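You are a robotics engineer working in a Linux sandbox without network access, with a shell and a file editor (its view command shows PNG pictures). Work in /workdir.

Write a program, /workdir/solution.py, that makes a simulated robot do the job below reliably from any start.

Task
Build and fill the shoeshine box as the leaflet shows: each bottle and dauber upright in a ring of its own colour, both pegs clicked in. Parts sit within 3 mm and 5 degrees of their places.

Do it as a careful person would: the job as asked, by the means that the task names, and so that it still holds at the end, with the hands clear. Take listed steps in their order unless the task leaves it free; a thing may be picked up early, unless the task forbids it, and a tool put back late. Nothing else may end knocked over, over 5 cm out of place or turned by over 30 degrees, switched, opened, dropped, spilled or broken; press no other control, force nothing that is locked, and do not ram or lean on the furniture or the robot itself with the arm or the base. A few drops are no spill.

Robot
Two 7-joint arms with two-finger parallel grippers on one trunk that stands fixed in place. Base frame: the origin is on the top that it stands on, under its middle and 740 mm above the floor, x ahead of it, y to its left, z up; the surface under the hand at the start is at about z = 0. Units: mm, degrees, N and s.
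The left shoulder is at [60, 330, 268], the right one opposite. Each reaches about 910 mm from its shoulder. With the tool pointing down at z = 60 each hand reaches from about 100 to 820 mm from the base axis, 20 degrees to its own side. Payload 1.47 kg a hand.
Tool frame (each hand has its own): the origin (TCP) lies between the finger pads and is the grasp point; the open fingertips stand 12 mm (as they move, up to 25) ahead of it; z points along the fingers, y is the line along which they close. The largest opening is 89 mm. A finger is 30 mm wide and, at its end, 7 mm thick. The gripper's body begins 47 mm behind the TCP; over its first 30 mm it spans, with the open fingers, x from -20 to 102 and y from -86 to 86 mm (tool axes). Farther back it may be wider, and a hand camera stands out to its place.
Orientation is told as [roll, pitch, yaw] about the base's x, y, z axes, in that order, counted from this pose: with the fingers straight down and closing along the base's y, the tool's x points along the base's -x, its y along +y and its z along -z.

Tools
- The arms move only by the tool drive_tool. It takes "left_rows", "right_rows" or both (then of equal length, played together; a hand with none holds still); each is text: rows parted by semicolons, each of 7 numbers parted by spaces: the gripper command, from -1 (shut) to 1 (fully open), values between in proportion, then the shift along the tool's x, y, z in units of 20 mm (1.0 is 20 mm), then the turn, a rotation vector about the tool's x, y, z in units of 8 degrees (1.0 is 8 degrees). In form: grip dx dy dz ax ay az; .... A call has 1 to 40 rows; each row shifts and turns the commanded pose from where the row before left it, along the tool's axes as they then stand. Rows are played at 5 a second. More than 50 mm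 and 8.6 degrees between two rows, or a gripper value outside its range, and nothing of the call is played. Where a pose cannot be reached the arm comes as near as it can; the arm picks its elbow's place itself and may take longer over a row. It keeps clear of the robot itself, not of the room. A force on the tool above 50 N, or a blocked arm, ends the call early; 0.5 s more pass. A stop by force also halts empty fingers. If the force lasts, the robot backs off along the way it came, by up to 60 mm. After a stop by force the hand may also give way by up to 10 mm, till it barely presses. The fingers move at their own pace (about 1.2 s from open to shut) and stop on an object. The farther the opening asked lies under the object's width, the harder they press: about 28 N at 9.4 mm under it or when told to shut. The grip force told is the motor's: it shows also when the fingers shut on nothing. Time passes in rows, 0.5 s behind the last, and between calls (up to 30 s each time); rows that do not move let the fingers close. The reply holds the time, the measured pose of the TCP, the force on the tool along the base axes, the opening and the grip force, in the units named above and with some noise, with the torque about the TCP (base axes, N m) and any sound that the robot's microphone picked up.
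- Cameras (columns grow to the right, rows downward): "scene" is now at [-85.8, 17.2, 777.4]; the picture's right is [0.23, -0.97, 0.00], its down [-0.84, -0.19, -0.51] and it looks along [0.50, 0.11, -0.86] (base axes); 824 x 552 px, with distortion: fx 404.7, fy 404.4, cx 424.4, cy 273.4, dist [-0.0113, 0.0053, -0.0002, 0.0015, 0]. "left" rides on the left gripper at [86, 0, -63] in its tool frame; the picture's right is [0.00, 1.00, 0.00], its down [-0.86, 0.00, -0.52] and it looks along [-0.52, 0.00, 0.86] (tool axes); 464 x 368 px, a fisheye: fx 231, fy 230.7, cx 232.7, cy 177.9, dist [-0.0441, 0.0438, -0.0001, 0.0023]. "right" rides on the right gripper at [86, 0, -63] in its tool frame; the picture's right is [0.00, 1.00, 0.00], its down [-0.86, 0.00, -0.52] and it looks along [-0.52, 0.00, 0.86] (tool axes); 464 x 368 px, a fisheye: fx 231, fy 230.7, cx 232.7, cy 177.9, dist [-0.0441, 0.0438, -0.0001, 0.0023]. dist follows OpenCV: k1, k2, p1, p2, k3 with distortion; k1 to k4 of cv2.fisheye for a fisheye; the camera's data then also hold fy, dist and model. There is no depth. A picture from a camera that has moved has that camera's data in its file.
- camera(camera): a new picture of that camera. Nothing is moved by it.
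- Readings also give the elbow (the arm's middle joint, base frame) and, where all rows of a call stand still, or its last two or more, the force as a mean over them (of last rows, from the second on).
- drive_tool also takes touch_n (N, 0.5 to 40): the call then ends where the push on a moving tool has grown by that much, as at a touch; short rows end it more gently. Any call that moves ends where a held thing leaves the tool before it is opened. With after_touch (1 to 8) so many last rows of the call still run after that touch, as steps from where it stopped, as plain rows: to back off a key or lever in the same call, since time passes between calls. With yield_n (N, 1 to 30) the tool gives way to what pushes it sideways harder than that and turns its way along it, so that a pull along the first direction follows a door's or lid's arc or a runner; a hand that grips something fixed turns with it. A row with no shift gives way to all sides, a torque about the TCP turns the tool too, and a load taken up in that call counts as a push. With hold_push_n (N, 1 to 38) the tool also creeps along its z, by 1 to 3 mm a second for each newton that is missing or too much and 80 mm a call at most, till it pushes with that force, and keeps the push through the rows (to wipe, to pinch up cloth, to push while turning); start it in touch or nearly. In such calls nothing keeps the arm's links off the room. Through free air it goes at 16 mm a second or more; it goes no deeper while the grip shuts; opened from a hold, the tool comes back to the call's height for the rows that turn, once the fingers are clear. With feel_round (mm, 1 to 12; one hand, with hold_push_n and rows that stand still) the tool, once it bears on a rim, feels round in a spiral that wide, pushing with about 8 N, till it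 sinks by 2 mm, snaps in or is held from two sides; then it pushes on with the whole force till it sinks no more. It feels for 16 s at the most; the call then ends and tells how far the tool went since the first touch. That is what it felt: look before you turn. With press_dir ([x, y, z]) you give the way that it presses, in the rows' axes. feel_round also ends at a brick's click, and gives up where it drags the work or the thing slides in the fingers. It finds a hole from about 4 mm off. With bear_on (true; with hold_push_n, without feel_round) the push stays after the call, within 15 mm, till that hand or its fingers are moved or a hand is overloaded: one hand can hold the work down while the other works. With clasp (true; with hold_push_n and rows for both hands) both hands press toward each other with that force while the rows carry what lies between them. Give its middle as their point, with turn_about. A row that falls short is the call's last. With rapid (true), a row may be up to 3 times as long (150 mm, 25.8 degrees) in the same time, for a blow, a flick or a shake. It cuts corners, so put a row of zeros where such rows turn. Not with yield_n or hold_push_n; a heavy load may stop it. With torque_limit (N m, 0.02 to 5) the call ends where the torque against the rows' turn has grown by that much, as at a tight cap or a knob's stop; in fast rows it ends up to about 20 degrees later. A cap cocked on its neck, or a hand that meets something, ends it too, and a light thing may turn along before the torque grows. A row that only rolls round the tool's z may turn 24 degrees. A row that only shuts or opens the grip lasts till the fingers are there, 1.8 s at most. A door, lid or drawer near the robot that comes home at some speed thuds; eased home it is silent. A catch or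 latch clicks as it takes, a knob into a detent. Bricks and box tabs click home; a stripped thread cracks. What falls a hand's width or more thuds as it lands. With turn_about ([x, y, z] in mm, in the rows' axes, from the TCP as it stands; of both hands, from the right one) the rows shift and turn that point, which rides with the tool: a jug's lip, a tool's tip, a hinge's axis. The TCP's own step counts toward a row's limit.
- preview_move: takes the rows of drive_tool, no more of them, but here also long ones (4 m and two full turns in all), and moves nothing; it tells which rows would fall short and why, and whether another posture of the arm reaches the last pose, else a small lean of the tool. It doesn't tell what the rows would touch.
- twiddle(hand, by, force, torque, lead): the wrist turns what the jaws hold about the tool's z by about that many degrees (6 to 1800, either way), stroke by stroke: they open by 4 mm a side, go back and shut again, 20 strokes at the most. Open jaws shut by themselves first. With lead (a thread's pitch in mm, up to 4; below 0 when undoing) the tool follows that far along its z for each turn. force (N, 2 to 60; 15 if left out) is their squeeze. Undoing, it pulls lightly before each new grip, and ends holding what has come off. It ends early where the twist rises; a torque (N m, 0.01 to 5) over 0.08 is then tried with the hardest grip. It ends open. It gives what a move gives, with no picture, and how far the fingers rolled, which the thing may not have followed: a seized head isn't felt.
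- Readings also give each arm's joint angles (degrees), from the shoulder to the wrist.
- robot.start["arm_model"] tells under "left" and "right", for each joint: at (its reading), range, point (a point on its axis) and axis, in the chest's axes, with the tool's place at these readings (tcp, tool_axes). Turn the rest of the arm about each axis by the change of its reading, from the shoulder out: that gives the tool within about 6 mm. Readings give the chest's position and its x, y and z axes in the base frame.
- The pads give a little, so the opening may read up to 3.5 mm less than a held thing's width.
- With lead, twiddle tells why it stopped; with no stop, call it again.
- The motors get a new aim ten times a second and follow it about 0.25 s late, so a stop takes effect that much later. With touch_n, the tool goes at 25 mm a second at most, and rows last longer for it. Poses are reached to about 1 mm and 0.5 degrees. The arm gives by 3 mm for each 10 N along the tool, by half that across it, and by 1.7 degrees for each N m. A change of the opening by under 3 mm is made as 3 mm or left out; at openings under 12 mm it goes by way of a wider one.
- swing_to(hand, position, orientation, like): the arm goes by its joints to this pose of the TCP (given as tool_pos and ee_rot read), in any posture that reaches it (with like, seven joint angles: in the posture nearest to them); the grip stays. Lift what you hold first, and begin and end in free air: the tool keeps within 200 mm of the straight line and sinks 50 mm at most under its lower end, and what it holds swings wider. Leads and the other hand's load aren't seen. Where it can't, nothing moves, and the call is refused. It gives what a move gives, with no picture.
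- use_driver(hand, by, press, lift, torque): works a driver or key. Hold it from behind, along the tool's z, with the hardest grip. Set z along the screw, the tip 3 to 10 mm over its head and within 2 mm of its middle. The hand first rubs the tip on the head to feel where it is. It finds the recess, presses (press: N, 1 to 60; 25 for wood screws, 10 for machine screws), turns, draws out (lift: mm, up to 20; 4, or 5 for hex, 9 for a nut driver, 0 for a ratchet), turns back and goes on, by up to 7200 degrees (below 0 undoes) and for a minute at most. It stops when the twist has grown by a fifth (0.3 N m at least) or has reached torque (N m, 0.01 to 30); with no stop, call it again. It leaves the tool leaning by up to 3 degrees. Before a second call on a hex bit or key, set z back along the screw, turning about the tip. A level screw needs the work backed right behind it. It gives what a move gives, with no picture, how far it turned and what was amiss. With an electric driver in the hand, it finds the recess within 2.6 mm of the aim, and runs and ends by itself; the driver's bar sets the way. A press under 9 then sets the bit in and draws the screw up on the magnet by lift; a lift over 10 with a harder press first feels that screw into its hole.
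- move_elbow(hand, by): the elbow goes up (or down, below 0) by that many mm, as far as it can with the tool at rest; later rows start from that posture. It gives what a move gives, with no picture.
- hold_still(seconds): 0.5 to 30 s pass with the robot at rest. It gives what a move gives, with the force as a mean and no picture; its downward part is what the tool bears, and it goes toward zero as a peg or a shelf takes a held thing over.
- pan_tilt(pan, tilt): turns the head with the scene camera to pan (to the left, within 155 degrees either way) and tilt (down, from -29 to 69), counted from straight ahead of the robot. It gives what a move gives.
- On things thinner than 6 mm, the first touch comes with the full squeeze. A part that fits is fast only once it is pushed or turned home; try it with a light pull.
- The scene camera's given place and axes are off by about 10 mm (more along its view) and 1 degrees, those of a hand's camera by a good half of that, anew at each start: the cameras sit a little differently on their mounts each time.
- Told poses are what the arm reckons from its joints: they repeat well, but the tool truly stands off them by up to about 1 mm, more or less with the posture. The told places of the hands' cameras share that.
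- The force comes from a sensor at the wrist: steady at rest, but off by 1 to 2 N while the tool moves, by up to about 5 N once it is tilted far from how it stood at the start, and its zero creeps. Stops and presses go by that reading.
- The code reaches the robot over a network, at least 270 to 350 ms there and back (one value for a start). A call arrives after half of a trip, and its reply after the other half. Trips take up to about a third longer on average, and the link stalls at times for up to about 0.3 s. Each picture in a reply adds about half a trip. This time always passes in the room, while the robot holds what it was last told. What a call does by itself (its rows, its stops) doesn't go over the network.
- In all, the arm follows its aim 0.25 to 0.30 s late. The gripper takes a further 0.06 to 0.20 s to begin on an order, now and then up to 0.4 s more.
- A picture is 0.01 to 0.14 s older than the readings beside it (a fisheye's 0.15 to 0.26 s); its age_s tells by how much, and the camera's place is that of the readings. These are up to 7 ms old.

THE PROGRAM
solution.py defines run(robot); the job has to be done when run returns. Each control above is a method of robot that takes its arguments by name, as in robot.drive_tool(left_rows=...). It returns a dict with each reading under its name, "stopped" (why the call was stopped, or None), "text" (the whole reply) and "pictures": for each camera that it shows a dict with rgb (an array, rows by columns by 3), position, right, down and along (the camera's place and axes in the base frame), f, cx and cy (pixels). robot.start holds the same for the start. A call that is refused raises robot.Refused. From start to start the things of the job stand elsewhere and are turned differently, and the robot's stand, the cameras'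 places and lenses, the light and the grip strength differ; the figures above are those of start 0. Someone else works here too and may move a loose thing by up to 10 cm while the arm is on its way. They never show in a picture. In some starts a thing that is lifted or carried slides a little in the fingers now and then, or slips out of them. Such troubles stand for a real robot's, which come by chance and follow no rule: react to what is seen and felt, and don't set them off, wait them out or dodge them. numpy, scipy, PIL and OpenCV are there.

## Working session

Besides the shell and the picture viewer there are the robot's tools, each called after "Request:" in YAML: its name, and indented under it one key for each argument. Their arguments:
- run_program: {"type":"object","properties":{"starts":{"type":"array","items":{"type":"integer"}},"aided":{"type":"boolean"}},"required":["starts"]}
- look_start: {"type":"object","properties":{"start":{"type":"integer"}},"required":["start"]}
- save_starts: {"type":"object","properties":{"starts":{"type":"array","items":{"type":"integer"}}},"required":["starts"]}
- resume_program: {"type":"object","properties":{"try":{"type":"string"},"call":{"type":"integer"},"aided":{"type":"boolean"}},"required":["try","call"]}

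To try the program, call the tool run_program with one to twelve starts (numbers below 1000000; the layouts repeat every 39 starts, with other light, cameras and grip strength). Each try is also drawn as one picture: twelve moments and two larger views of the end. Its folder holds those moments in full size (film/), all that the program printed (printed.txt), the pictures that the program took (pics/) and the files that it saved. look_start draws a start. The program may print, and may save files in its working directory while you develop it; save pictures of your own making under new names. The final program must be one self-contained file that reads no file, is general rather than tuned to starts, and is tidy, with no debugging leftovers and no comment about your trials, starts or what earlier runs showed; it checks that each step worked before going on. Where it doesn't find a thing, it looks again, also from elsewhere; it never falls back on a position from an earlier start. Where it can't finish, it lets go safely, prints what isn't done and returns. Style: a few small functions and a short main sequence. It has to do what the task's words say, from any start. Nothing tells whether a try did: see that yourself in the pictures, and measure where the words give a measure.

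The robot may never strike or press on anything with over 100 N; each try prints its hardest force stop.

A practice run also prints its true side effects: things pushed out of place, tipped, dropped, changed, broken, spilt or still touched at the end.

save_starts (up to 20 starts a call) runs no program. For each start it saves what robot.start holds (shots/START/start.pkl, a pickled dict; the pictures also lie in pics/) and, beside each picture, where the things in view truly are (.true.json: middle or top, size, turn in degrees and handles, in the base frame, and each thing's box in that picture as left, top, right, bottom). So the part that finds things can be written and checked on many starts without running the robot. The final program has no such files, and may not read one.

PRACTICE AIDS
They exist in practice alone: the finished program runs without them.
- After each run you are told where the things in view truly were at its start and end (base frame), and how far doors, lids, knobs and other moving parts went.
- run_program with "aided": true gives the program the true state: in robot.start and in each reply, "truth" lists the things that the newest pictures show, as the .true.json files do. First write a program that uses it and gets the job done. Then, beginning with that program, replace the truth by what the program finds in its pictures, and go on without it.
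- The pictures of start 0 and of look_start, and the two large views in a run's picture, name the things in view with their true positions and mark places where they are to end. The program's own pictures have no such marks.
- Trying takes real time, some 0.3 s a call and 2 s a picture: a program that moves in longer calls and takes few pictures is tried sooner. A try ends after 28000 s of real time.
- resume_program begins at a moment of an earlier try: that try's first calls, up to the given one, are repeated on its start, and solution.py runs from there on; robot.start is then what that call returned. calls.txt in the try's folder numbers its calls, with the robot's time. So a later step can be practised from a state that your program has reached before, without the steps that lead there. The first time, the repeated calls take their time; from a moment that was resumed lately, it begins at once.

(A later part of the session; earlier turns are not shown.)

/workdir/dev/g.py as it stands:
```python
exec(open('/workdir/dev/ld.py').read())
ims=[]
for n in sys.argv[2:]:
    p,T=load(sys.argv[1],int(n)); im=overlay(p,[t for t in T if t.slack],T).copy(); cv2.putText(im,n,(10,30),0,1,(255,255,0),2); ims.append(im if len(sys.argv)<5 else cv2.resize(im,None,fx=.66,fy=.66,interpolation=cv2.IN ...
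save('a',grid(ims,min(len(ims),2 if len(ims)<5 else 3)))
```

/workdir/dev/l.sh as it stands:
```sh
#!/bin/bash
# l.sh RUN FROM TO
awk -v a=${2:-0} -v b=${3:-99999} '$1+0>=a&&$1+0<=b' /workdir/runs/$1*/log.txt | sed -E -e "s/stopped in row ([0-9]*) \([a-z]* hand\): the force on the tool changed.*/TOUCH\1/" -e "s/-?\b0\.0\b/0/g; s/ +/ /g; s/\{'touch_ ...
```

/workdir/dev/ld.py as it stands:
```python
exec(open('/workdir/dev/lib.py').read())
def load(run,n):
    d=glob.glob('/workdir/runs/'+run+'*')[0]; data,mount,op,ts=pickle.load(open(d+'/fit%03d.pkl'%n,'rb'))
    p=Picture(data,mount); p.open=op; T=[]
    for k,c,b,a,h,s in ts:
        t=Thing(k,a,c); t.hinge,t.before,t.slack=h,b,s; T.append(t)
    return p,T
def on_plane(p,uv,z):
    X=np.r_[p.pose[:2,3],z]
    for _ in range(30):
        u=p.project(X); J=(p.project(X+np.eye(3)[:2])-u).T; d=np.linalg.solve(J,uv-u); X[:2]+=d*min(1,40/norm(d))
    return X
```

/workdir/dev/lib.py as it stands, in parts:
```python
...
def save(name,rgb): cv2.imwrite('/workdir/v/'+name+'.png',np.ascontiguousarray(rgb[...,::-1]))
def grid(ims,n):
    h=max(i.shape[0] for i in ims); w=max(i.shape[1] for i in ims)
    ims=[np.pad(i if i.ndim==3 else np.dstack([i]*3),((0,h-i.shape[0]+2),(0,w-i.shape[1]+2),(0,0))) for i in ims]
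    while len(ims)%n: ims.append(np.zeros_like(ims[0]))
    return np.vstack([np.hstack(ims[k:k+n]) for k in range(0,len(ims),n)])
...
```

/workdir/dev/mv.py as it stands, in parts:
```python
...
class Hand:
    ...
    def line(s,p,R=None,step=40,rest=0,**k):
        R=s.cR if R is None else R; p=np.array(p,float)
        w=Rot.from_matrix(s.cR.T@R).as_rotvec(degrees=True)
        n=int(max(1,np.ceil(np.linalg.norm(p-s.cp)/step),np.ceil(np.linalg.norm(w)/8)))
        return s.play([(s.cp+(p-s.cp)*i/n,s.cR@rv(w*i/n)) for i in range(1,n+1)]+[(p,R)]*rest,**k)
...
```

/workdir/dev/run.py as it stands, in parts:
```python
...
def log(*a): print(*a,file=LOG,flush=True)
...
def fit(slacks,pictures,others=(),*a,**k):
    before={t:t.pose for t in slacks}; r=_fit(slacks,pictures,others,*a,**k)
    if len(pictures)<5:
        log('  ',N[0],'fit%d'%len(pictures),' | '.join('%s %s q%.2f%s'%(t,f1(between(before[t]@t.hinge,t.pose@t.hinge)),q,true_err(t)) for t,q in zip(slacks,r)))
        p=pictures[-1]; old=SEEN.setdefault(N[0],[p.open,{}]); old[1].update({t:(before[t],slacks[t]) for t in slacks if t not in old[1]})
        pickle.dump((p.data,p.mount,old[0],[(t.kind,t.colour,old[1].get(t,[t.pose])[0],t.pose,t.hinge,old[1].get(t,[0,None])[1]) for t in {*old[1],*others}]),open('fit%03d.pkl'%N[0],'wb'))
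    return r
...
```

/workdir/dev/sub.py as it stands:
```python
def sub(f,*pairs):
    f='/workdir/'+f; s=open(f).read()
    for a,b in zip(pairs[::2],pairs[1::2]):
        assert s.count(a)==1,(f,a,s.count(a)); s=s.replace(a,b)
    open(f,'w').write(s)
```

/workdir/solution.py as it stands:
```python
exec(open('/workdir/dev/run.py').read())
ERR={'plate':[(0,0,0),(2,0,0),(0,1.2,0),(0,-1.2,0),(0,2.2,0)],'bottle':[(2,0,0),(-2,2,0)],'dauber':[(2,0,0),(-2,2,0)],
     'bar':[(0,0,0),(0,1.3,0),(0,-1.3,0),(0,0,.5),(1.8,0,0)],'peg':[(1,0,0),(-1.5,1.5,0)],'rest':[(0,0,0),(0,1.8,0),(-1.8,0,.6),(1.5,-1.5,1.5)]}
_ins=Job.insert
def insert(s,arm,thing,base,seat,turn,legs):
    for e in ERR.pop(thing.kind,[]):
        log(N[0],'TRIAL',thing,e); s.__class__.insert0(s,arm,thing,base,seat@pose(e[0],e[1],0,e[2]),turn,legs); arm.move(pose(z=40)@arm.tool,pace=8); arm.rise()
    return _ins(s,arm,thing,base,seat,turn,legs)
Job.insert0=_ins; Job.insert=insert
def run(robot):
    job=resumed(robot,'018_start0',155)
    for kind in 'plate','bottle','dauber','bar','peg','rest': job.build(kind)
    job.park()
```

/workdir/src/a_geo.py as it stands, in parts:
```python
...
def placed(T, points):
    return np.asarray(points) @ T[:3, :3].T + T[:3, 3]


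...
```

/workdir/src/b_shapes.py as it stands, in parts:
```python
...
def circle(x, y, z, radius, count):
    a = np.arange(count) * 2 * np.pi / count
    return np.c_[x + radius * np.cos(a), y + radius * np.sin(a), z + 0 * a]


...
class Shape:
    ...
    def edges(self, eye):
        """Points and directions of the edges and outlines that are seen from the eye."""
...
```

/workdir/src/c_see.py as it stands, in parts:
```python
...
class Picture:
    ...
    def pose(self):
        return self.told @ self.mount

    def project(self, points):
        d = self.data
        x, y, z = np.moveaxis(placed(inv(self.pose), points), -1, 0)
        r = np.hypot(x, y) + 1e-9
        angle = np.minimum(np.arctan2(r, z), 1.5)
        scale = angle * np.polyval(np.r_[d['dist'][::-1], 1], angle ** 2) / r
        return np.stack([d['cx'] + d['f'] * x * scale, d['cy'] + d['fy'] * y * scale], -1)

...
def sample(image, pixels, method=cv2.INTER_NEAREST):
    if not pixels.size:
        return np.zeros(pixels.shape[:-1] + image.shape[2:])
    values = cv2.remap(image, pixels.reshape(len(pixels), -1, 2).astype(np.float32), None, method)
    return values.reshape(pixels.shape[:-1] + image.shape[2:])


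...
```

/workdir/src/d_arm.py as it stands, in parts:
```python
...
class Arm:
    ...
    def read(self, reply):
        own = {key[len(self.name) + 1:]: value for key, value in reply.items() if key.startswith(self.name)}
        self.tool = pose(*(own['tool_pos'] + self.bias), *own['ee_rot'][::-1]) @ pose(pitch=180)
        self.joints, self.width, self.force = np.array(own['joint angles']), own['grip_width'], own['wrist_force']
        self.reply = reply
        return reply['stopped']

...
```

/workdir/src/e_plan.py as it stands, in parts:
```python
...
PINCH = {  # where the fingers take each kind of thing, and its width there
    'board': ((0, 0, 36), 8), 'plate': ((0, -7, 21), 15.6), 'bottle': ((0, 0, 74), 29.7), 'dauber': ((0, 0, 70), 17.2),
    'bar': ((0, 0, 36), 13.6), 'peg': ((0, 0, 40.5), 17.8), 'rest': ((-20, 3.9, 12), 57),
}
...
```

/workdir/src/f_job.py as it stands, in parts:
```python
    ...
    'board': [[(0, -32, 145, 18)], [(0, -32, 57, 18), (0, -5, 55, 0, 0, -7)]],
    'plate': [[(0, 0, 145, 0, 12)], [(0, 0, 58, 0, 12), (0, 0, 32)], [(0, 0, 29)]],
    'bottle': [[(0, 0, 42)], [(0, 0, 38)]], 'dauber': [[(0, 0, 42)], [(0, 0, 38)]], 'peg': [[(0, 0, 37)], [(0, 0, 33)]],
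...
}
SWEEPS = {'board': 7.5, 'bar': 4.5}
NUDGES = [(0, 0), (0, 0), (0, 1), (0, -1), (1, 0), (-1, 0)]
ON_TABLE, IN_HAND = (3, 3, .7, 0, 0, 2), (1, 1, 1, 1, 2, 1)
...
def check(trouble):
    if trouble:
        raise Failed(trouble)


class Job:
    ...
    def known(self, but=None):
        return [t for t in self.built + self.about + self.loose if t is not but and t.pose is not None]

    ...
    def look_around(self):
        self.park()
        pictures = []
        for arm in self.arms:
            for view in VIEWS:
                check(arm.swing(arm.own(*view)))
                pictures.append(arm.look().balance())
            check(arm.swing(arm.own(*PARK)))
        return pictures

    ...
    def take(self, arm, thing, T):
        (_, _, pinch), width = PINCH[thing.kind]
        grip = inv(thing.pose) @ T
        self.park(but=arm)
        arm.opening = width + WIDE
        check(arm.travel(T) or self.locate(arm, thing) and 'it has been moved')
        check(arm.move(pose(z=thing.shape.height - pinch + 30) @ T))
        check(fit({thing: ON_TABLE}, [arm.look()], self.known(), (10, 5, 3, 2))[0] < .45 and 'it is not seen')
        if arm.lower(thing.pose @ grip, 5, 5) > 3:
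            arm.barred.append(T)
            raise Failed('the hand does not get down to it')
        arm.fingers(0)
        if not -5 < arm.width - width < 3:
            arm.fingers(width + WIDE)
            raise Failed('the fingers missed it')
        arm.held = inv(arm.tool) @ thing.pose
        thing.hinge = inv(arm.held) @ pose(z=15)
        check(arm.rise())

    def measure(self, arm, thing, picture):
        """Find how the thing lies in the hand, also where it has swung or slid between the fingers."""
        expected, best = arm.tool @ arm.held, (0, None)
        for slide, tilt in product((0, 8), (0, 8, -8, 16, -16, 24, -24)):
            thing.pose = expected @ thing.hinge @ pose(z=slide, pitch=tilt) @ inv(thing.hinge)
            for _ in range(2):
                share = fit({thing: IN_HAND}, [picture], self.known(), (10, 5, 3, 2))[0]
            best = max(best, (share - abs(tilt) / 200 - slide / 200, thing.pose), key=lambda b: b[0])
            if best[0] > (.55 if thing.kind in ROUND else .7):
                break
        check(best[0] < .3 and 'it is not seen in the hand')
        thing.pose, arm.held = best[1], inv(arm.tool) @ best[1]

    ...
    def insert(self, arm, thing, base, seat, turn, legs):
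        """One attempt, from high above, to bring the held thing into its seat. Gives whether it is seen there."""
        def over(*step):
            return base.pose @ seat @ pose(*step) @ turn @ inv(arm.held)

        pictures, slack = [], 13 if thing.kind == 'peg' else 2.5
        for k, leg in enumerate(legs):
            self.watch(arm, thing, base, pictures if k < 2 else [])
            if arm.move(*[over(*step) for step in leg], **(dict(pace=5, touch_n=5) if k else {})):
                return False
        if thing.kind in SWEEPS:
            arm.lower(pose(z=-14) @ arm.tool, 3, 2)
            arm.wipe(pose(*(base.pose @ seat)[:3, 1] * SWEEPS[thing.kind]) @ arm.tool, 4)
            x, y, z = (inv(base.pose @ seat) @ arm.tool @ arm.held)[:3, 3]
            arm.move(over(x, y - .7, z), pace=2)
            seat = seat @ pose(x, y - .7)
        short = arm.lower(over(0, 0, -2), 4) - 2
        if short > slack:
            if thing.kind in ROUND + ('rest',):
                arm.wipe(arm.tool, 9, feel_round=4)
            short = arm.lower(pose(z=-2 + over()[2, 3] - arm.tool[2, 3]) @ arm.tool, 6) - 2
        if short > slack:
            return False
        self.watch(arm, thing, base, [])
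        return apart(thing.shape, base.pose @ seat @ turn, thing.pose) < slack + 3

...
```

Request:
resume_program:
  try: "018_start0"
  call: 155
  aided: true

```text
start 0: the program crashed; ended at 548 s after 180 calls; force stops 0; side effects: shine cream black is still touched; picture: runs/023_start0/film.png
truly, at the start (base frame, mm): shoeshine frame middle [387.0, 82.0, 75.0], turned -164.0 degrees; side board middle [240.0, -240.0, 31.0], turned -90.0 degrees; side board middle [290.0, -240.0, 31.0], turned -90.0 degrees; cream bottle middle [145.0, 219.0, 44.0], turned -123.0 degrees; cream dauber middle [81.0, 419.0, 43.0], turned -116.0 degrees; cream bottle middle [262.0, 592.0, 44.0], turned -174.0 degrees; cream dauber middle [210.0, 396.0, 43.0], turned -168.0 degrees; cream bottle middle [261.0, 484.0, 44.0], turned -58.0 degrees; cream dauber middle [319.0, 260.0, 43.0], turned 26.0 degrees; cream bottle middle [233.0, 239.0, 44.0], turned 123.0 degrees; cream dauber middle [143.0, 45.0, 43.0], turned 85.0 degrees; hole plate middle [469.0, 362.0, 16.0], turned -93.0 degrees; top bar middle [344.0, -236.0, 19.0], turned -94.0 degrees; footrest middle [463.0, -163.0, 14.0], turned -80.0 degrees; lock peg middle [692.0, -164.0, 21.0], turned 108.0 degrees; lock peg middle [606.0, -193.0, 21.0], turned 79.0 degrees
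truly, at the end (base frame, mm): shoeshine frame middle [399.0, 84.0, 75.0], turned -162.0 degrees; side board middle [377.0, 148.0, 38.0], turned -162.0 degrees; side board middle [421.0, 20.0, 38.0], turned -162.0 degrees; cream bottle middle [490.0, 85.0, 57.0], turned 135.0 degrees; cream bottle middle [435.0, 66.0, 57.0], turned 114.0 degrees; cream dauber middle [210.0, 396.0, 43.0], turned -168.0 degrees; cream bottle middle [380.0, 47.0, 57.0], turned -173.0 degrees; cream dauber middle [319.0, 260.0, 43.0], turned 26.0 degrees; cream bottle middle [325.0, 30.0, 57.0], turned 171.0 degrees; cream dauber middle [143.0, 45.0, 43.0], turned 85.0 degrees; hole plate middle [398.0, 83.0, 54.0], turned -162.0 degrees; top bar middle [344.0, -236.0, 19.0], turned -94.0 degrees; footrest middle [463.0, -163.0, 14.0], turned -80.0 degrees; lock peg middle [692.0, -164.0, 21.0], turned 108.0 degrees; lock peg middle [606.0, -193.0, 21.0], turned 79.0 degrees; leaflet middle [675.0, 99.0, 133.0], turned -91.0 degrees
Traceback (most recent call last):
  File "solution.py", line 12, in run
    for kind in 'plate','bottle','dauber','bar','peg','rest': job.build(kind)
                                                              ~~~~~~~~~^^^^^^
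  File "/workdir/src/f_job.py", line 226, in build
    self.put(arm, thing)
    ~~~~~~~~^^^^^^^^^^^^
  File "<string>", line 47, in g
  File "/workdir/src/f_job.py", line 189, in put
    if self.insert(arm, thing, base, seat @ pose(*nudge), turn, legs):
       ~~~~~~~~~~~^^^^^^^^^^^^^^^^^^^^^^^^^^^^^^^^^^^^^^^^^^^^^^^^^^^
  File "solution.py", line 8, in insert
    return _ins(s,arm,thing,base,seat,turn,legs)
  File "<string>", line 60, in insert
  File "/workdir/src/f_job.py", line 172, in insert
    self.watch(arm, thing, base, [])
    ~~~~~~~~~~^^^^^^^^^^^^^^^^^^^^^^
  File "/workdir/src/f_job.py", line 141, in watch
    self.measure(arm, thing, picture)
    ~~~~~~~~~~~~^^^^^^^^^^^^^^^^^^^^^
  File "/workdir/src/f_job.py", line 135, in measure
    check(best[0] < .3 and 'it is not seen in the hand')
    ~~~~~^^^^^^^^^^^^^^^^^^^^^^^^^^^^^^^^^^^^^^^^^^^^^^^
  File "/workdir/src/f_job.py", line 25, in check
    raise Failed(trouble)
<run_path>.Failed: it is not seen in the hand
```

```bash
cd /workdir && W=140 dev/l.sh 023 165 9999 | grep -E "TRIAL|insert|lower|TOUCH|feel|heard|hold|put|take" | grep -v "lower -\?[0-2]\.\| t5 .*w [0-9.]* $" | cut -c1-120 | head -70; W=110 dev/l.sh 023 335 335 | head -30 | awk 'NR%4==0'
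```

```text
170 put left plate
173 TRIAL plate (0, 0, 0)
 180 l t4 z74.4 F [-0.8 -0.2 -0.1] M [0.07, -0.14, 0.01] w 16.0 TOUCH11
181 insert True [-0.4 0 1.0 0 0.1 -0.1]
183 TRIAL plate (2, 0, 0)
 190 l t4 z83.2 F [2.2 0.6 -0.9] M [0.04, -0.08, -0.03] w 16.0 TOUCH9
 190 lower 11.7
 191 l t6 z74.6 F [2.9 0.6 -0.9] M [0.05, -0.06, 0] w 16.0 TOUCH4
 191 lower 3.1
192 insert True [-0.8 0.1 1.3 0 0.2 -0.1]
194 TRIAL plate (0, 1.2, 0)
 201 l t4 z89.0 F [0.2 1.7 -1.0] M [0, 0.08, 0.06] w 16.0 TOUCH7
 201 lower 17.8
 202 l t6 z85.5 F [-1.1 3.6 1.3] M [0.03, 0, -0.05] w 16.0 TOUCH3
 202 lower 14.3
202 insert False [-0.2 -1.4 12.3 0 -0.3 -0.1]
204 TRIAL plate (0, -1.2, 0)
 211 l t4 z91.9 F [-0.1 0 -1.1] M [0, 0.01, -0.01] w 16.0 TOUCH6
 211 lower 21.2
 212 l t6 z88.0 F [0.2 -0.2 0.2] M [0.01, 0.06, 0.08] w 16.0 TOUCH4
 212 lower 17.3
212 insert False [-0.3 0.4 15.3 0 0 0]
214 TRIAL plate (0, 2.2, 0)
 221 l t4 z85.1 F [-0.5 0.2 0.3] M [-0.01, -0.01, -0.07] w 16.0 TOUCH8
 221 lower 13.9
 222 l t6 z85.1 F [-0.7 0.4 0.2] M [0.03, -0.03, -0.01] w 16.0 TOUCH2
 222 lower 13.9
222 insert False [0.6 -0.6 11.9 -0.3 0 0]
 231 l t4 z74.2 F [-0.5 -0.2 0.4] M [0.05, -0.07, 0.06] w 16.0 TOUCH11
 231 lower 3.6
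232 insert True [-0.6 -0.5 1.4 0.1 0 -0.1]
234 take left red bottle [261.0 484.7 88.8] yaw45 lean-0
243 put left red bottle
247 TRIAL red bottle (2, 0, 0)
 252 l t4 z102.3 F [0 -0.1 0] M [0, 0, 0.01] w 29.6 TOUCH14
253 insert True [0.5 1.9 0.1 0.4 -0.4 -0.2]
255 TRIAL red bottle (-2, 2, 0)
 260 l t4 z135.1 F [0 -0.5 0.1] M [0.06, -0.03, 0] w 29.6 TOUCH4
 260 lower 34.6
 261 l {'hold_push_n': 9, 'feel_round': 4 z102.6 F [-0.4 -0.2 0.4] M [0.04, 0.01, 0] w 29.6 stopped in row 1 (left hand)
263 insert True [1.0 -1.3 0 0.4 -0.1 -0.1]
 270 l t4 z102.3 F [-0.3 -0.3 0] M [0.05, -0.03, 0.01] w 29.6 TOUCH14
271 insert True [0.8 2.1 0 0.7 -0.6 -0.1]
273 take left brown bottle [262.1 592.5 88.8] yaw45 lean-0
 280 lower 0
282 put left brown bottle
 291 l t4 z102.3 F [-0.2 -0.4 -0.2] M [0.09, 0.03, 0] w 30.0 TOUCH14
292 insert True [1.1 1.5 0 0.9 -0.7 -0.1]
294 take left blue bottle [232.9 239.2 88.8] yaw-30 lean0
304 put left blue bottle
 313 l t4 z102.5 F [0.2 -0.3 0] M [0.04, 0.03, 0] w 29.6 TOUCH14
314 insert True [0.8 -0.8 0.2 -0.1 -0.4 -0.3]
316 take left black bottle [150.1 215.0 89.0] yaw-45 lean15
325 put left black bottle
335 put FAILED it is not seen in the hand
 335 fit1 black bottle [-0.1 0 0 0.2 -0.7 0] q0.28 err[-6.3 -2.7 1.0]
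 335 fit1 black bottle [-0.1 -0.1 -0.1 -0.1 -0.3 0] q0.20 err[-17.0 -9.6 2.3]
 335 fit1 black bottle [0 0 0 -0.1 0 0] q0.15 err[28.0 3.6 4.9]
 335 fit1 black bottle [-0.7 -0.2 -0.7 0 1.0 0] q0.27 err[5.1 3.2 -4.3]
 335 fit1 black bottle [-0.1 -0.1 0 0 -0.2 0] q0.19 err[10.8 6.8 -5.9]
 335 fit1 black bottle [0.1 -0.2 0 0.1 0.2 0] q0.12 err[18.4 11.3 -3.8]
 335 fit1 black bottle [0.1 -0.6 0 0.2 0.2 0] q0.02 err[26.8 16.5 0.3]
```

```bash
cd /workdir && W=110 dev/l.sh 023 205 209 | grep fit | head -24; W=110 dev/l.sh 023 326 334;  python3 dev/g.py 023 209 335
```

```text
 205 fit1 plate [-0.6 0 0 -1.0 8.8 -0.2] q0.94 err[-0.1 -2.0 11.3] 0.2
 205 fit1 plate [0 0 0 0 0.1 0] q0.96 err[-0.1 -2.1 11.3] 0.2
 205 fit1 frame [0.6 -0.3 -0.4 0 0 0] q0.68 err[-0.6 0.4 -0.5] 0.3
 207 fit1 plate [0 0 0 0 0 0] q0.97 err[2.4 0.7 26.5] -0.5
 207 fit1 plate [0 0 0 0 0 0] q0.97 err[2.4 0.7 26.5] -0.5
 207 fit2 frame [-0.4 0.2 0.4 0 0 0] q0.69 err[-1.0 0.4 -0.1] 0.3
 209 fit1 plate [0 0 0 0 0 0] q0.98 err[-1.1 0.7 1.1] 0.2
 209 fit1 plate [0 0 0 0 0 0] q0.98 err[-1.1 0.7 1.1] 0.2
 209 fit1 frame [-0.1 0.2 0 0 0 -0.1] q0.58 err[-1.1 0.6 -0.1] 0.2
 330 fit1 black bottle [-0.5 1.0 -0.4 -0.1 0.5 -0.1] q0.63 err[-1.1 1.4 -0.3]
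 330 fit1 black bottle [-0.1 0.1 0 0.1 0.1 0] q0.62 err[-1.1 1.3 -0.3]
 330 fit1 plate [0.1 -1.2 0.4 0 0 0] q1.00 err[-0.4 0.7 1.1] 0.1
 332 fit1 black bottle [0.3 0.1 -0.4 0.2 -0.3 -0.1] q0.64 err[-0.1 1.3 0.6]
 332 fit1 black bottle [0.1 0 -0.1 0.1 -0.1 0] q0.64 err[-0.1 1.2 0.6]
 332 fit2 plate [-0.3 -0.3 -0.1 0 0 0] q0.98 err[-0.2 1.0 1.0] 0.1
 333 l t5 z140.4 F [-0.3 -0.6 0.1] M [0.07, -0.03, 0] w 29.6 
 334 l t4 z102.8 F [-0.1 -0.7 1.9] M [0.04, 0.01, 0] w 29.6 
 334 lower 1.6
```

View /workdir/v/a.png

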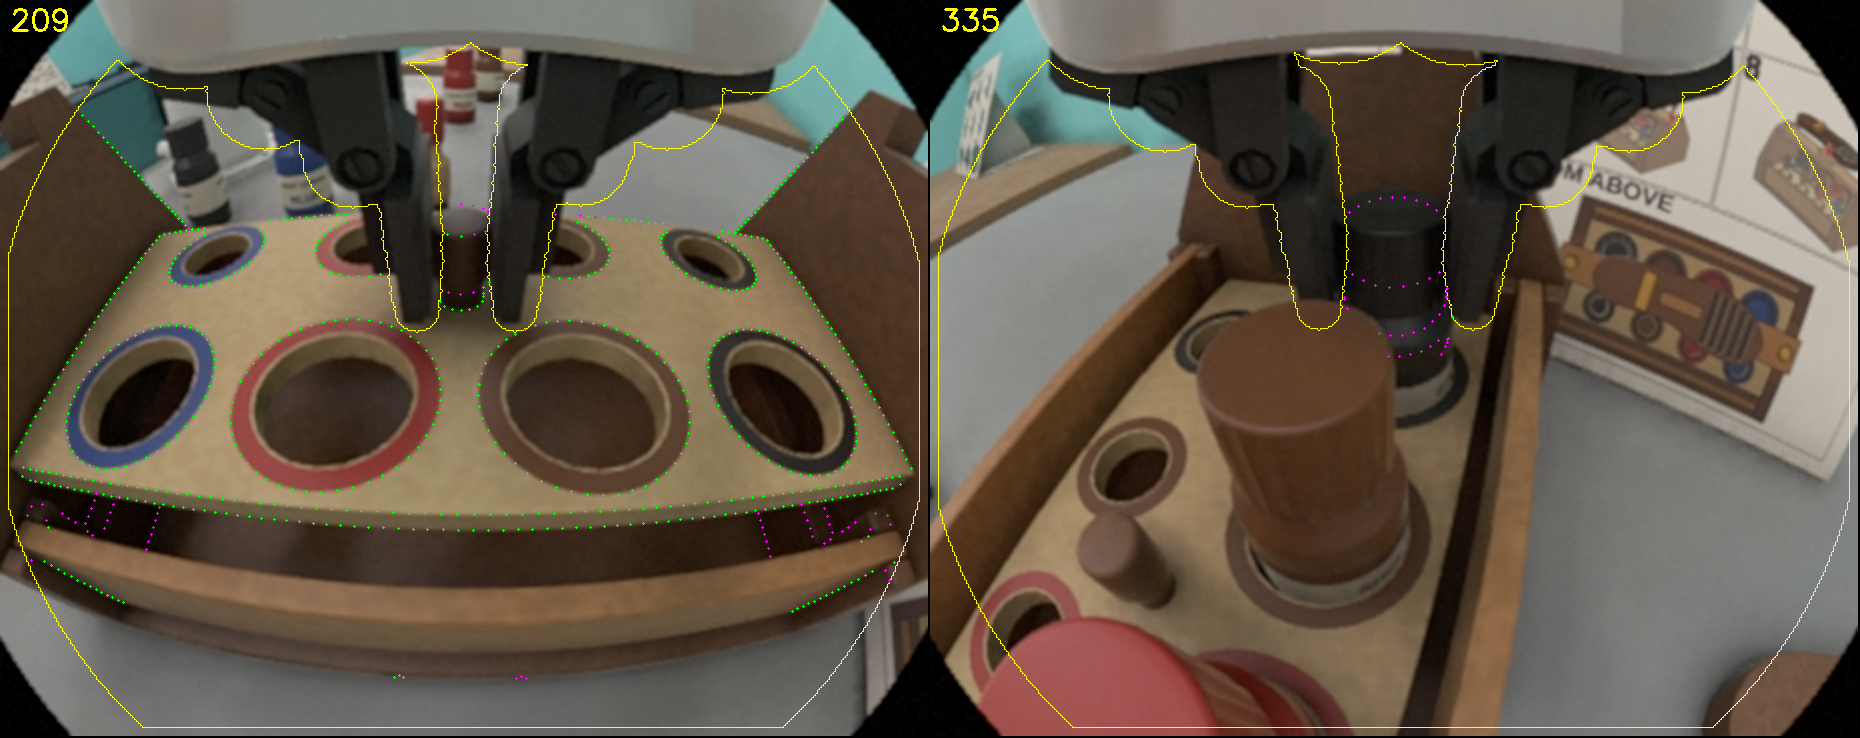

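```bash
cd /workdir && python3 - <<'E'
exec(open('dev/sub.py').read())
sub('src/f_job.py',"[(0, 0, 58, 0, 12), (0, 0, 32)], [(0, 0, 29)]]","[(0, 0, 58, 0, 12), (0, -2.5, 31, 0, 0, -2)]]",
"{'board': 7.5, 'bar': 4.5}","{'board': 7.5, 'plate': 5, 'bar': 4.5}",
"pictures if k < 2 else []","pictures",
'''        expected, best = arm.tool @ arm.held, (0, None)
''','''        expected = arm.tool @ arm.held
        best = .4, expected
''','''            for _ in range(2):
                share = fit({thing: IN_HAND}, [picture], self.known(), (10, 5, 3, 2))[0]
            best = max(best, (share - abs(tilt) / 200 - slide / 200, thing.pose), key=lambda b: b[0])
''','''            share = fit({thing: IN_HAND}, [picture], self.known(), (10, 6, 4, 3, 2))[0]
            best = max(best, (share - .15 * bool(slide or tilt), thing.pose), key=lambda b: b[0])
''',"        check(best[0] < .3 and 'it is not seen in the hand')\n","","5, 5) > 3:","5, 5) > 4:")
sub('src/e_plan.py',"(0, -7, 21)","(0, -7, 17)","'bar': ((0, 0, 36)","'bar': ((0, 0, 32.5)")
s=open('solution.py').read()
s=s.replace("[(0,0,0),(2,0,0),(0,1.2,0),(0,-1.2,0),(0,2.2,0)]","[(0,0,0),(0,1.5,0),(1.5,-1.5,0),(0,0,.6)]").replace("'plate','bottle','dauber','bar'","'plate','dauber','bar'").replace("155)\n","155)\n    job.about+=job.loose[3:10]; del job.loose[3:10]; log(*job.loose)\n")
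open('solution.py','w').write(s)
E
```

```text
(no output)
```

Request:
resume_program:
  try: "018_start0"
  call: 155
  aided: true

```text
start 0: the program crashed; ended at 1062 s after 374 calls; force stops 0; side effects: shine rest is still touched; picture: runs/024_start0/film.png
truly, at the start (base frame, mm): shoeshine frame middle [387.0, 82.0, 75.0], turned -164.0 degrees; side board middle [240.0, -240.0, 31.0], turned -90.0 degrees; side board middle [290.0, -240.0, 31.0], turned -90.0 degrees; cream bottle middle [145.0, 219.0, 44.0], turned -123.0 degrees; cream dauber middle [81.0, 419.0, 43.0], turned -116.0 degrees; cream bottle middle [262.0, 592.0, 44.0], turned -174.0 degrees; cream dauber middle [210.0, 396.0, 43.0], turned -168.0 degrees; cream bottle middle [261.0, 484.0, 44.0], turned -58.0 degrees; cream dauber middle [319.0, 260.0, 43.0], turned 26.0 degrees; cream bottle middle [233.0, 239.0, 44.0], turned 123.0 degrees; cream dauber middle [143.0, 45.0, 43.0], turned 85.0 degrees; hole plate middle [469.0, 362.0, 16.0], turned -93.0 degrees; top bar middle [344.0, -236.0, 19.0], turned -94.0 degrees; footrest middle [463.0, -163.0, 14.0], turned -80.0 degrees; lock peg middle [692.0, -164.0, 21.0], turned 108.0 degrees; lock peg middle [606.0, -193.0, 21.0], turned 79.0 degrees
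truly, at the end (base frame, mm): shoeshine frame middle [397.0, 53.0, 75.0], turned -157.0 degrees; side board middle [369.0, 114.0, 38.0], turned -157.0 degrees; side board middle [424.0, -10.0, 38.0], turned -157.0 degrees; cream bottle middle [145.0, 219.0, 44.0], turned -123.0 degrees; cream dauber middle [81.0, 419.0, 43.0], turned -116.0 degrees; cream bottle middle [262.0, 592.0, 44.0], turned -174.0 degrees; cream dauber middle [210.0, 396.0, 43.0], turned -168.0 degrees; cream bottle middle [261.0, 484.0, 44.0], turned -58.0 degrees; cream dauber middle [319.0, 260.0, 43.0], turned 26.0 degrees; cream bottle middle [233.0, 239.0, 44.0], turned 123.0 degrees; cream dauber middle [301.0, 49.0, 56.0], turned -167.0 degrees; hole plate middle [396.0, 52.0, 54.0], turned -157.0 degrees; top bar middle [396.0, 52.0, 146.0], turned -157.0 degrees; footrest middle [418.0, 65.0, 281.0], turned -156.0 degrees; lock peg middle [520.0, 106.0, 143.0], turned 152.0 degrees; lock peg middle [274.0, -1.0, 143.0], turned 126.0 degrees
Traceback (most recent call last):
  File "solution.py", line 13, in run
    for kind in 'plate','dauber','bar','peg','rest': job.build(kind)
                                                     ~~~~~~~~~^^^^^^
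  File "/workdir/src/f_job.py", line 225, in build
    self.put(arm, thing)
    ~~~~~~~~^^^^^^^^^^^^
  File "<string>", line 47, in g
  File "/workdir/src/f_job.py", line 191, in put
    raise Failed('it does not go in')
<run_path>.Failed: it does not go in
```

```bash
cd /workdir && W=150 dev/l.sh 024 165 470 | grep -E "TRIAL|insert|lower|feel|heard|hold|put|take|fingers" | sed -E 's/ F \[.*\] w / /; s/.hold_push_n.: /hp/' | cut -c1-90 | awk '{printf "%s;", $0} /insert|take/{print ""}' | sed 's/; /;/g'
```

```text
 168 lower -0.2;169 fingers 0 -> 15.6 ;170 put left plate;173 TRIAL plate (0, 0, 0);178 lower 7.0;179 l {hp4 z81.7 15.6 ;181 lower 11.1;182 lower 2.7;183 insert True [-0.2 0.7 1.0 0 0.1 -0.1];
185 TRIAL plate (0, 1.5, 0);190 lower 0;191 l {hp4 z76.0 15.6 ;193 lower 3.0;194 insert True [0.1 -0.7 1.1 0 0.1 -0.1];
196 TRIAL plate (1.5, -1.5, 0);201 lower 7.2;202 l {hp4 z86.4 15.6 ;204 lower 2.7;205 insert True [-0.8 1.5 1.1 0 0 -0.1];
207 TRIAL plate (0, 0, 0.6);212 lower 5.9;213 l {hp4 z84.2 15.6 ;215 lower 2.5;216 insert True [-0.7 -0.3 1.0 0.1 0 -0.6];
 223 lower 7.4;224 l {hp4 z86.1 15.6 ;226 lower 2.7;227 insert True [-0.7 0.6 1.2 0 0 -0.1];
 228 fingers 23.6 -> 23.6 ;229 take left blue dauber [143.8 45.4 85.0] yaw-75 lean0;
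 237 lower 0.5;238 fingers 0 -> 18.0 ;239 put left blue dauber;243 TRIAL blue dauber (2, 0, 0);248 lower 35.1;249 l {hp9, 'feel_round': 4 z127.6 18.0 ;250 lower 30.1;250 insert False [1.9 -1.5 28.1 -0.7 0.4 2.0];
252 TRIAL blue dauber (-2, 2, 0);257 lower 32.1;258 l {hp9, 'feel_round': 4 z125.5 17.6 ;259 lower 29.9;259 insert False [-0.3 0.7 27.9 0.1 -0.1 -1.0];
 266 lower -0.5;267 insert True [-0.4 0.3 -2.3 -0.3 -0.1 0.1];
 268 fingers 25.2 -> 25.2 ;269 take right bar [344.4 -235.4 47.5] yaw86 lean0;
 281 lower 1.8;282 fingers 0 -> 14.0 ;283 put right bar;286 TRIAL bar (0, 0, 0);291 lower -0.3;292 r {hp4 z177.8 14.0 ;294 lower 1.8;295 insert True [0.2 -0.7 -0.5 0 0.2 0.1];
297 TRIAL bar (0, 1.3, 0);302 lower 0.1;303 r {hp4 z181.3 14.0 ;305 lower 1.8;306 insert True [-0.1 -2.0 -0.7 0.2 0.2 0];
308 TRIAL bar (0, -1.3, 0);313 lower 0.7;314 r {hp4 z177.4 14.0 ;316 lower 1.6;317 insert True [-0.7 0.5 -0.7 0.1 0.2 -0.2];
319 TRIAL bar (0, 0, 0.5);324 lower -0.3;325 r {hp4 z187.0 14.0 ;327 lower 8.6;328 lower 8.7;328 insert False [-0.3 1.7 6.7 0.6 0.3 -0.1];
330 TRIAL bar (1.8, 0, 0);335 lower -0.5;336 r {hp4 z183.6 14.0 ;338 lower 7.0;339 lower 6.5;339 insert False [-0.8 0.4 4.5 -0.3 0.3 -0.1];
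 346 lower 0.5;347 r {hp4 z177.2 14.0 ;349 lower 1.2;350 insert True [-0.7 -0.4 -0.4 0.3 0.2 -0.2];
 351 fingers 21.6 -> 21.2 ;352 take right peg [605.7 -192.3 55.5] yaw15 lean0;
 360 lower -1.0;361 fingers 0 -> 18.0 ;362 put right peg;367 TRIAL peg (1, 0, 0);372 lower 29.5;373 r {hp9, 'feel_round': 4 z186.6 18.0 stopped in row 1 (right hand): it sank and bears ;374 lower 12.5;375 insert True [5.0 2.3 12.8 2.5 -8.1 0.3];
377 TRIAL peg (-1.5, 1.5, 0);382 lower 30.2;383 r {hp9, 'feel_round': 4 z184.9 17.6 stopped in row 1 (right hand): it sank and bears ;384 lower 11.7;385 insert True [0.4 -1.7 10.3 0.1 0.7 -0.3];
 392 lower 29.0;393 r {hp9, 'feel_round': 4 z184.6 17.6 stopped in row 1 (right hand): it sank and bears ;394 lower 12.5;395 insert True [-0.1 0.6 10.3 0.2 0.5 -0.1];
 396 fingers 25.8 -> 25.6 ;398 fingers 0 -> 0 ;400 lower 41.8;401 lower 33.4;402 take right peg [691.8 -165.2 60.1] yaw-105 lean30;
 410 lower 0.4;411 fingers 0 -> 17.6 ;412 put right peg;421 lower 18.9;422 r {hp9, 'feel_round': 4 z187.9 18.0 ;423 lower 8.6;424 insert True [0.4 1.1 8.7 -0.8 -1.8 1.0];
 425 fingers 25.8 -> 25.6 ;427 fingers 0 -> 0 ;429 lower 33.8;430 take right rest [465.6 -141.7 24.0] yaw100 lean0;
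 438 lower 0.6;439 fingers 0 -> 56.8 ;440 put right rest;443 TRIAL rest (0, 0, 0);448 lower 14.3;449 r {hp9, 'feel_round': 4 z171.4 55.2 ;450 lower -2.1;451 insert False [7.0 6.0 0.6 0.1 -0.2 0.6];
453 TRIAL rest (0, 1.8, 0);458 lower 15.6;459 r {hp9, 'feel_round': 4 z177.8 54.8 stopped in row 1 (right hand): it sank and bears ;460 lower 1.1;461 insert False [9.4 -0.9 0.9 0.4 -0.5 1.2];
463 TRIAL rest (-1.8, 0, 0.6);468 lower 19.1;469 r {hp9, 'feel_round': 4 z179.7 54.4 ;470 lower 12.8;470 insert False [7.1 5.1 11.2 0.2 -0.7 3.9];
```

```bash
cd /workdir && W=170 dev/l.sh 024 243 251;  W=170 dev/l.sh 024 396 401;  W=170 dev/l.sh 024 425 429; W=170 dev/l.sh 024 437 454 | head -40;  python3 dev/g.py 024 444 446 451 454
```

```text
243 TRIAL blue dauber (2, 0, 0)
 244 fit1 blue dauber [-0.3 0.3 -0.3 0.2 0.1 0] q0.54 err[0.6 -0.6 0]
 244 fit1 blue dauber [-1.1 0.3 -0.2 0.2 -6.4 0] q0.57 err[1.6 -0.3 -0.2]
 244 fit1 blue dauber [0.5 0.3 0 -0.1 2.0 0] q0.29 err[-5.6 -3.0 0]
 244 fit1 blue dauber [-0.6 1.2 -0.4 -0.6 -0.9 0] q0.23 err[18.3 3.3 2.3]
 244 fit1 blue dauber [1.4 0.6 0.6 -1.0 1.8 0] q0.30 err[-13.8 -7.2 0.9]
 244 fit1 blue dauber [-0.1 0.2 -0.5 0 1.6 0] q0.15 err[29.5 8.9 7.0]
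 244 fit1 blue dauber [-1.7 1.7 -0.2 -1.0 -3.1 0.1] q0.21 err[-30.1 -13.8 8.4]
 244 fit1 blue dauber [-1.1 0.1 -0.9 0.1 -3.2 0] q0.31 err[-4.0 -2.0 -7.3]
 244 fit1 blue dauber [-3.4 0.5 -2.4 0.1 -6.7 0.1] q0.31 err[-1.1 -1.4 -6.4]
 244 fit1 blue dauber [0.6 -0.3 0.1 -0.2 1.7 0] q0.33 err[-5.9 -2.6 -8.0]
 244 fit1 blue dauber [1.1 0 1.2 0.3 3.2 0] q0.20 err[24.0 7.7 -5.3]
 244 fit1 blue dauber [1.2 -0.3 0.6 0.3 5.5 -0.1] q0.25 err[-10.6 -3.5 -8.0]
 244 fit1 blue dauber [0.8 0 0.9 -0.1 1.8 0] q0.15 err[31.0 9.4 -1.8]
 244 fit1 blue dauber [1.3 1.4 0.1 -1.0 0.4 0.1] q0.13 err[-24.0 -11.5 -3.0]
 244 fit1 plate [-1.2 1.3 0.9 0 0 -0.2] q1.00 err[0.4 -0.3 0.2] 0
 246 fit1 blue dauber [0.1 0.1 -0.8 0.3 0.5 0] q0.61 err[0.2 -0.2 1.0]
 246 fit2 plate [0 0.5 0.7 0 0 0] q0.99 err[0.6 -0.7 0.9] 0
 247 l t5 z136.1 F [0 -0.3 -0.4] M [0.03, 0.02, 0] w 18.0 
 248 l t4 z131.8 F [-0.2 -0.1 0.1] M [0.05, 0, -0.01] w 18.0 TOUCH4
 248 lower 35.1
 249 {'stopped': None, 't': 435.5, 'the left tool went since the first touch': [-0.9, 2.7, -3.6]
 249 l {'hold_push_n': 9, 'feel_round': 4 z127.6 F [0.8 -0.5 8.1] M [0.07, 0.02, 0] w 18.0 
 250 l t6 z126.8 F [-0.2 -0.2 -0.5] M [0.02, -0.03, 0] w 18.0 TOUCH3
 250 lower 30.1
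250 insert False [1.9 -1.5 28.1 -0.7 0.4 2.0]
 396 fingers 25.8 -> 25.6 
 398 fingers 0 -> 0 
 400 r t30 z197.6 F [0 0 -0.1] M [-0.05, 0, -0.02] w 0 TOUCH11
 400 lower 41.8
 401 r t38 z189.2 F [0.6 -0.1 0.1] M [-0.03, 0, -0.01] w 0 TOUCH14
 401 lower 33.4
 425 fingers 25.8 -> 25.6 
 427 fingers 0 -> 0 
 429 r t30 z192.1 F [0.2 0.6 -0.5] M [-0.06, 0.02, 0] w 0 TOUCH15
 429 lower 33.8
 437 fit1 rest [-3.0 0.1 0.7 0 0 -0.1] q0.78 err[1.9 3.9 0.7] 0
 438 r t5 z24.8 F [0.2 0.1 -0.5] M [-0.04, 0, -0.03] w 72.4 
 438 lower 0.6
 439 fingers 0 -> 56.8 
440 put right rest
443 TRIAL rest (0, 0, 0)
 444 fit1 rest [-0.1 1.7 0.8 -0.1 -0.4 0.3] q0.76 err[2.8 0 0.2] -0.3
 444 fit1 bar [1.3 -0.6 -0.3 0 0 0.1] q0.89 err[0.4 1.1 -0.7] 0.2
 446 fit1 rest [0.4 0 -0.1 0.3 0 0] q0.78 err[3.2 -0.1 0.9] 0.1
 446 fit2 bar [-0.7 0.1 0 0 0 0] q0.85 err[-0.4 1.0 -0.7] 0.2
 447 r t5 z192.0 F [0.1 0 -1.7] M [-0.01, -0.03, -0.03] w 56.8 
 448 r t4 z187.8 F [0.3 0.2 -1.9] M [-0.04, 0, -0.02] w 56.8 TOUCH4
 448 lower 14.3
 449 {'stopped': None, 't': 810.4, 'the right tool went since the first touch': [-3.6, -5.7, -3.3]
 449 r {'hold_push_n': 9, 'feel_round': 4 z171.4 F [0.7 -5.5 7.5] M [-0.16, 0.13, 0.06] w 55.2 
 450 r t6 z171.4 F [2.8 -2.7 2.7] M [-0.12, 0.09, 0.03] w 55.2 
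 450 lower -2.1
 451 fit1 rest [-4.2 0 -3.2 0 -0.2 0.1] q0.73 err[3.6 -0.1 0.4] 0.5
 451 fit1 bar [0 0.7 0 0 0 0.7] q0.28 err[7.4 9.7 -0.7] -0.2
451 insert False [7.0 6.0 0.6 0.1 -0.2 0.6]
453 TRIAL rest (0, 1.8, 0)
 454 fit1 rest [-0.6 0 0.3 0.3 -0.3 0] q0.73 err[3.3 -0.4 -0.1] -0.4
 454 fit1 bar [-0.2 -4.3 -0.1 0 0 -0.4] q0.82 err[8.5 5.6 -0.9] -0.6
```

View /workdir/v/a.png

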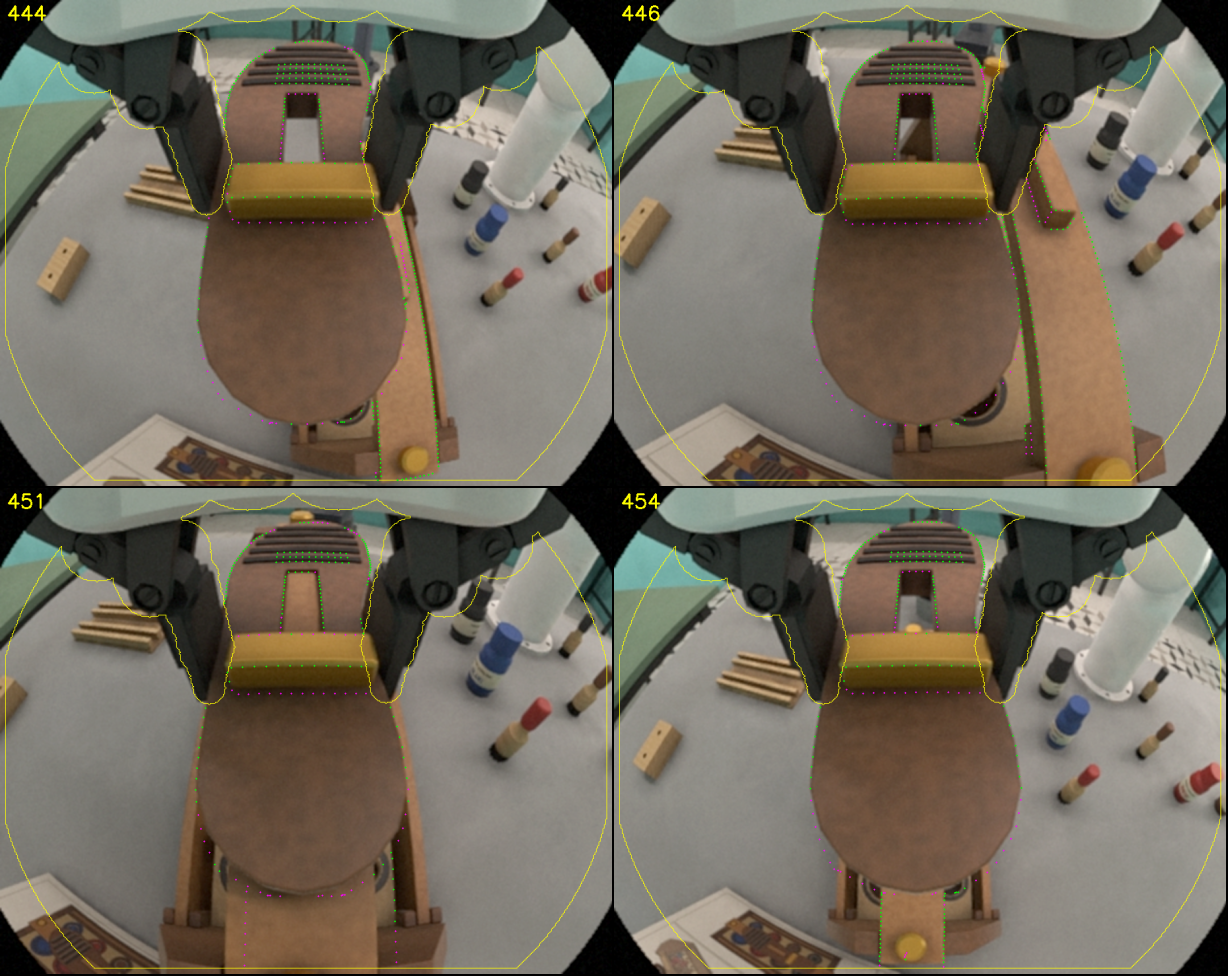

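```bash
cd /workdir
grep -E "^ +(400|401|429) r" runs/024_start0/log.txt | cut -c90-260; cat > dev/o1.py <<'E'
exec(open('/workdir/dev/ld.py').read())
def ortho(p,T,z,s=4,X=(-112,112),Y=(-45,45)):
    x,y=np.meshgrid(np.arange(X[0],X[1],1/s),np.arange(Y[1],Y[0],-1/s)); uv=p.project(placed(T,np.dstack([x,y,z+0*x])))
    im=(255*(sample(p.rgb,uv,cv2.INTER_CUBIC)/255.)**.7).astype(np.uint8)
    for g in range(-100,101,10): cv2.line(im,(int((g-X[0])*s),0),(int((g-X[0])*s),12 if g%50 else 25),(255,255,0),1)
    for g in range(-40,41,10): cv2.line(im,(0,int((Y[1]-g)*s)),(12,int((Y[1]-g)*s)),(255,255,0),1)
    eye=placed(inv(T),p.pose[:3,3]); E=SHAPES['rest'].edges(eye)[:,:3]; E=eye+(E-eye)*((z-eye[2])/(E[:,2:]-eye[2]))
    for a,b,_ in E: cv2.circle(im,(int((a-X[0])*s),int((Y[1]-b)*s)),1,(0,255,0),-1)
    cv2.putText(im,str(eye.round()),(20,350),0,.6,(255,255,0),1); return im
ims=[]
for run,n in (('018_start0',511),('024',437),('024',446)):
    p,T=load(run,n); t=[t for t in T if t.kind=='rest'][0]; ims.append(ortho(p,t.pose,15.7))
save('a',grid(ims,1))
E
python3 dev/o1.py
```

```text
ow 11 (right hand): the force on the tool changed by as much as was asked; the commanded 
ow 14 (right hand): the force on the tool changed by as much as was asked; the commanded {'heard': 'snap'}
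w 15 (right hand): the force on the tool changed by as much as was asked; the commanded {'heard': 'snap'}
```

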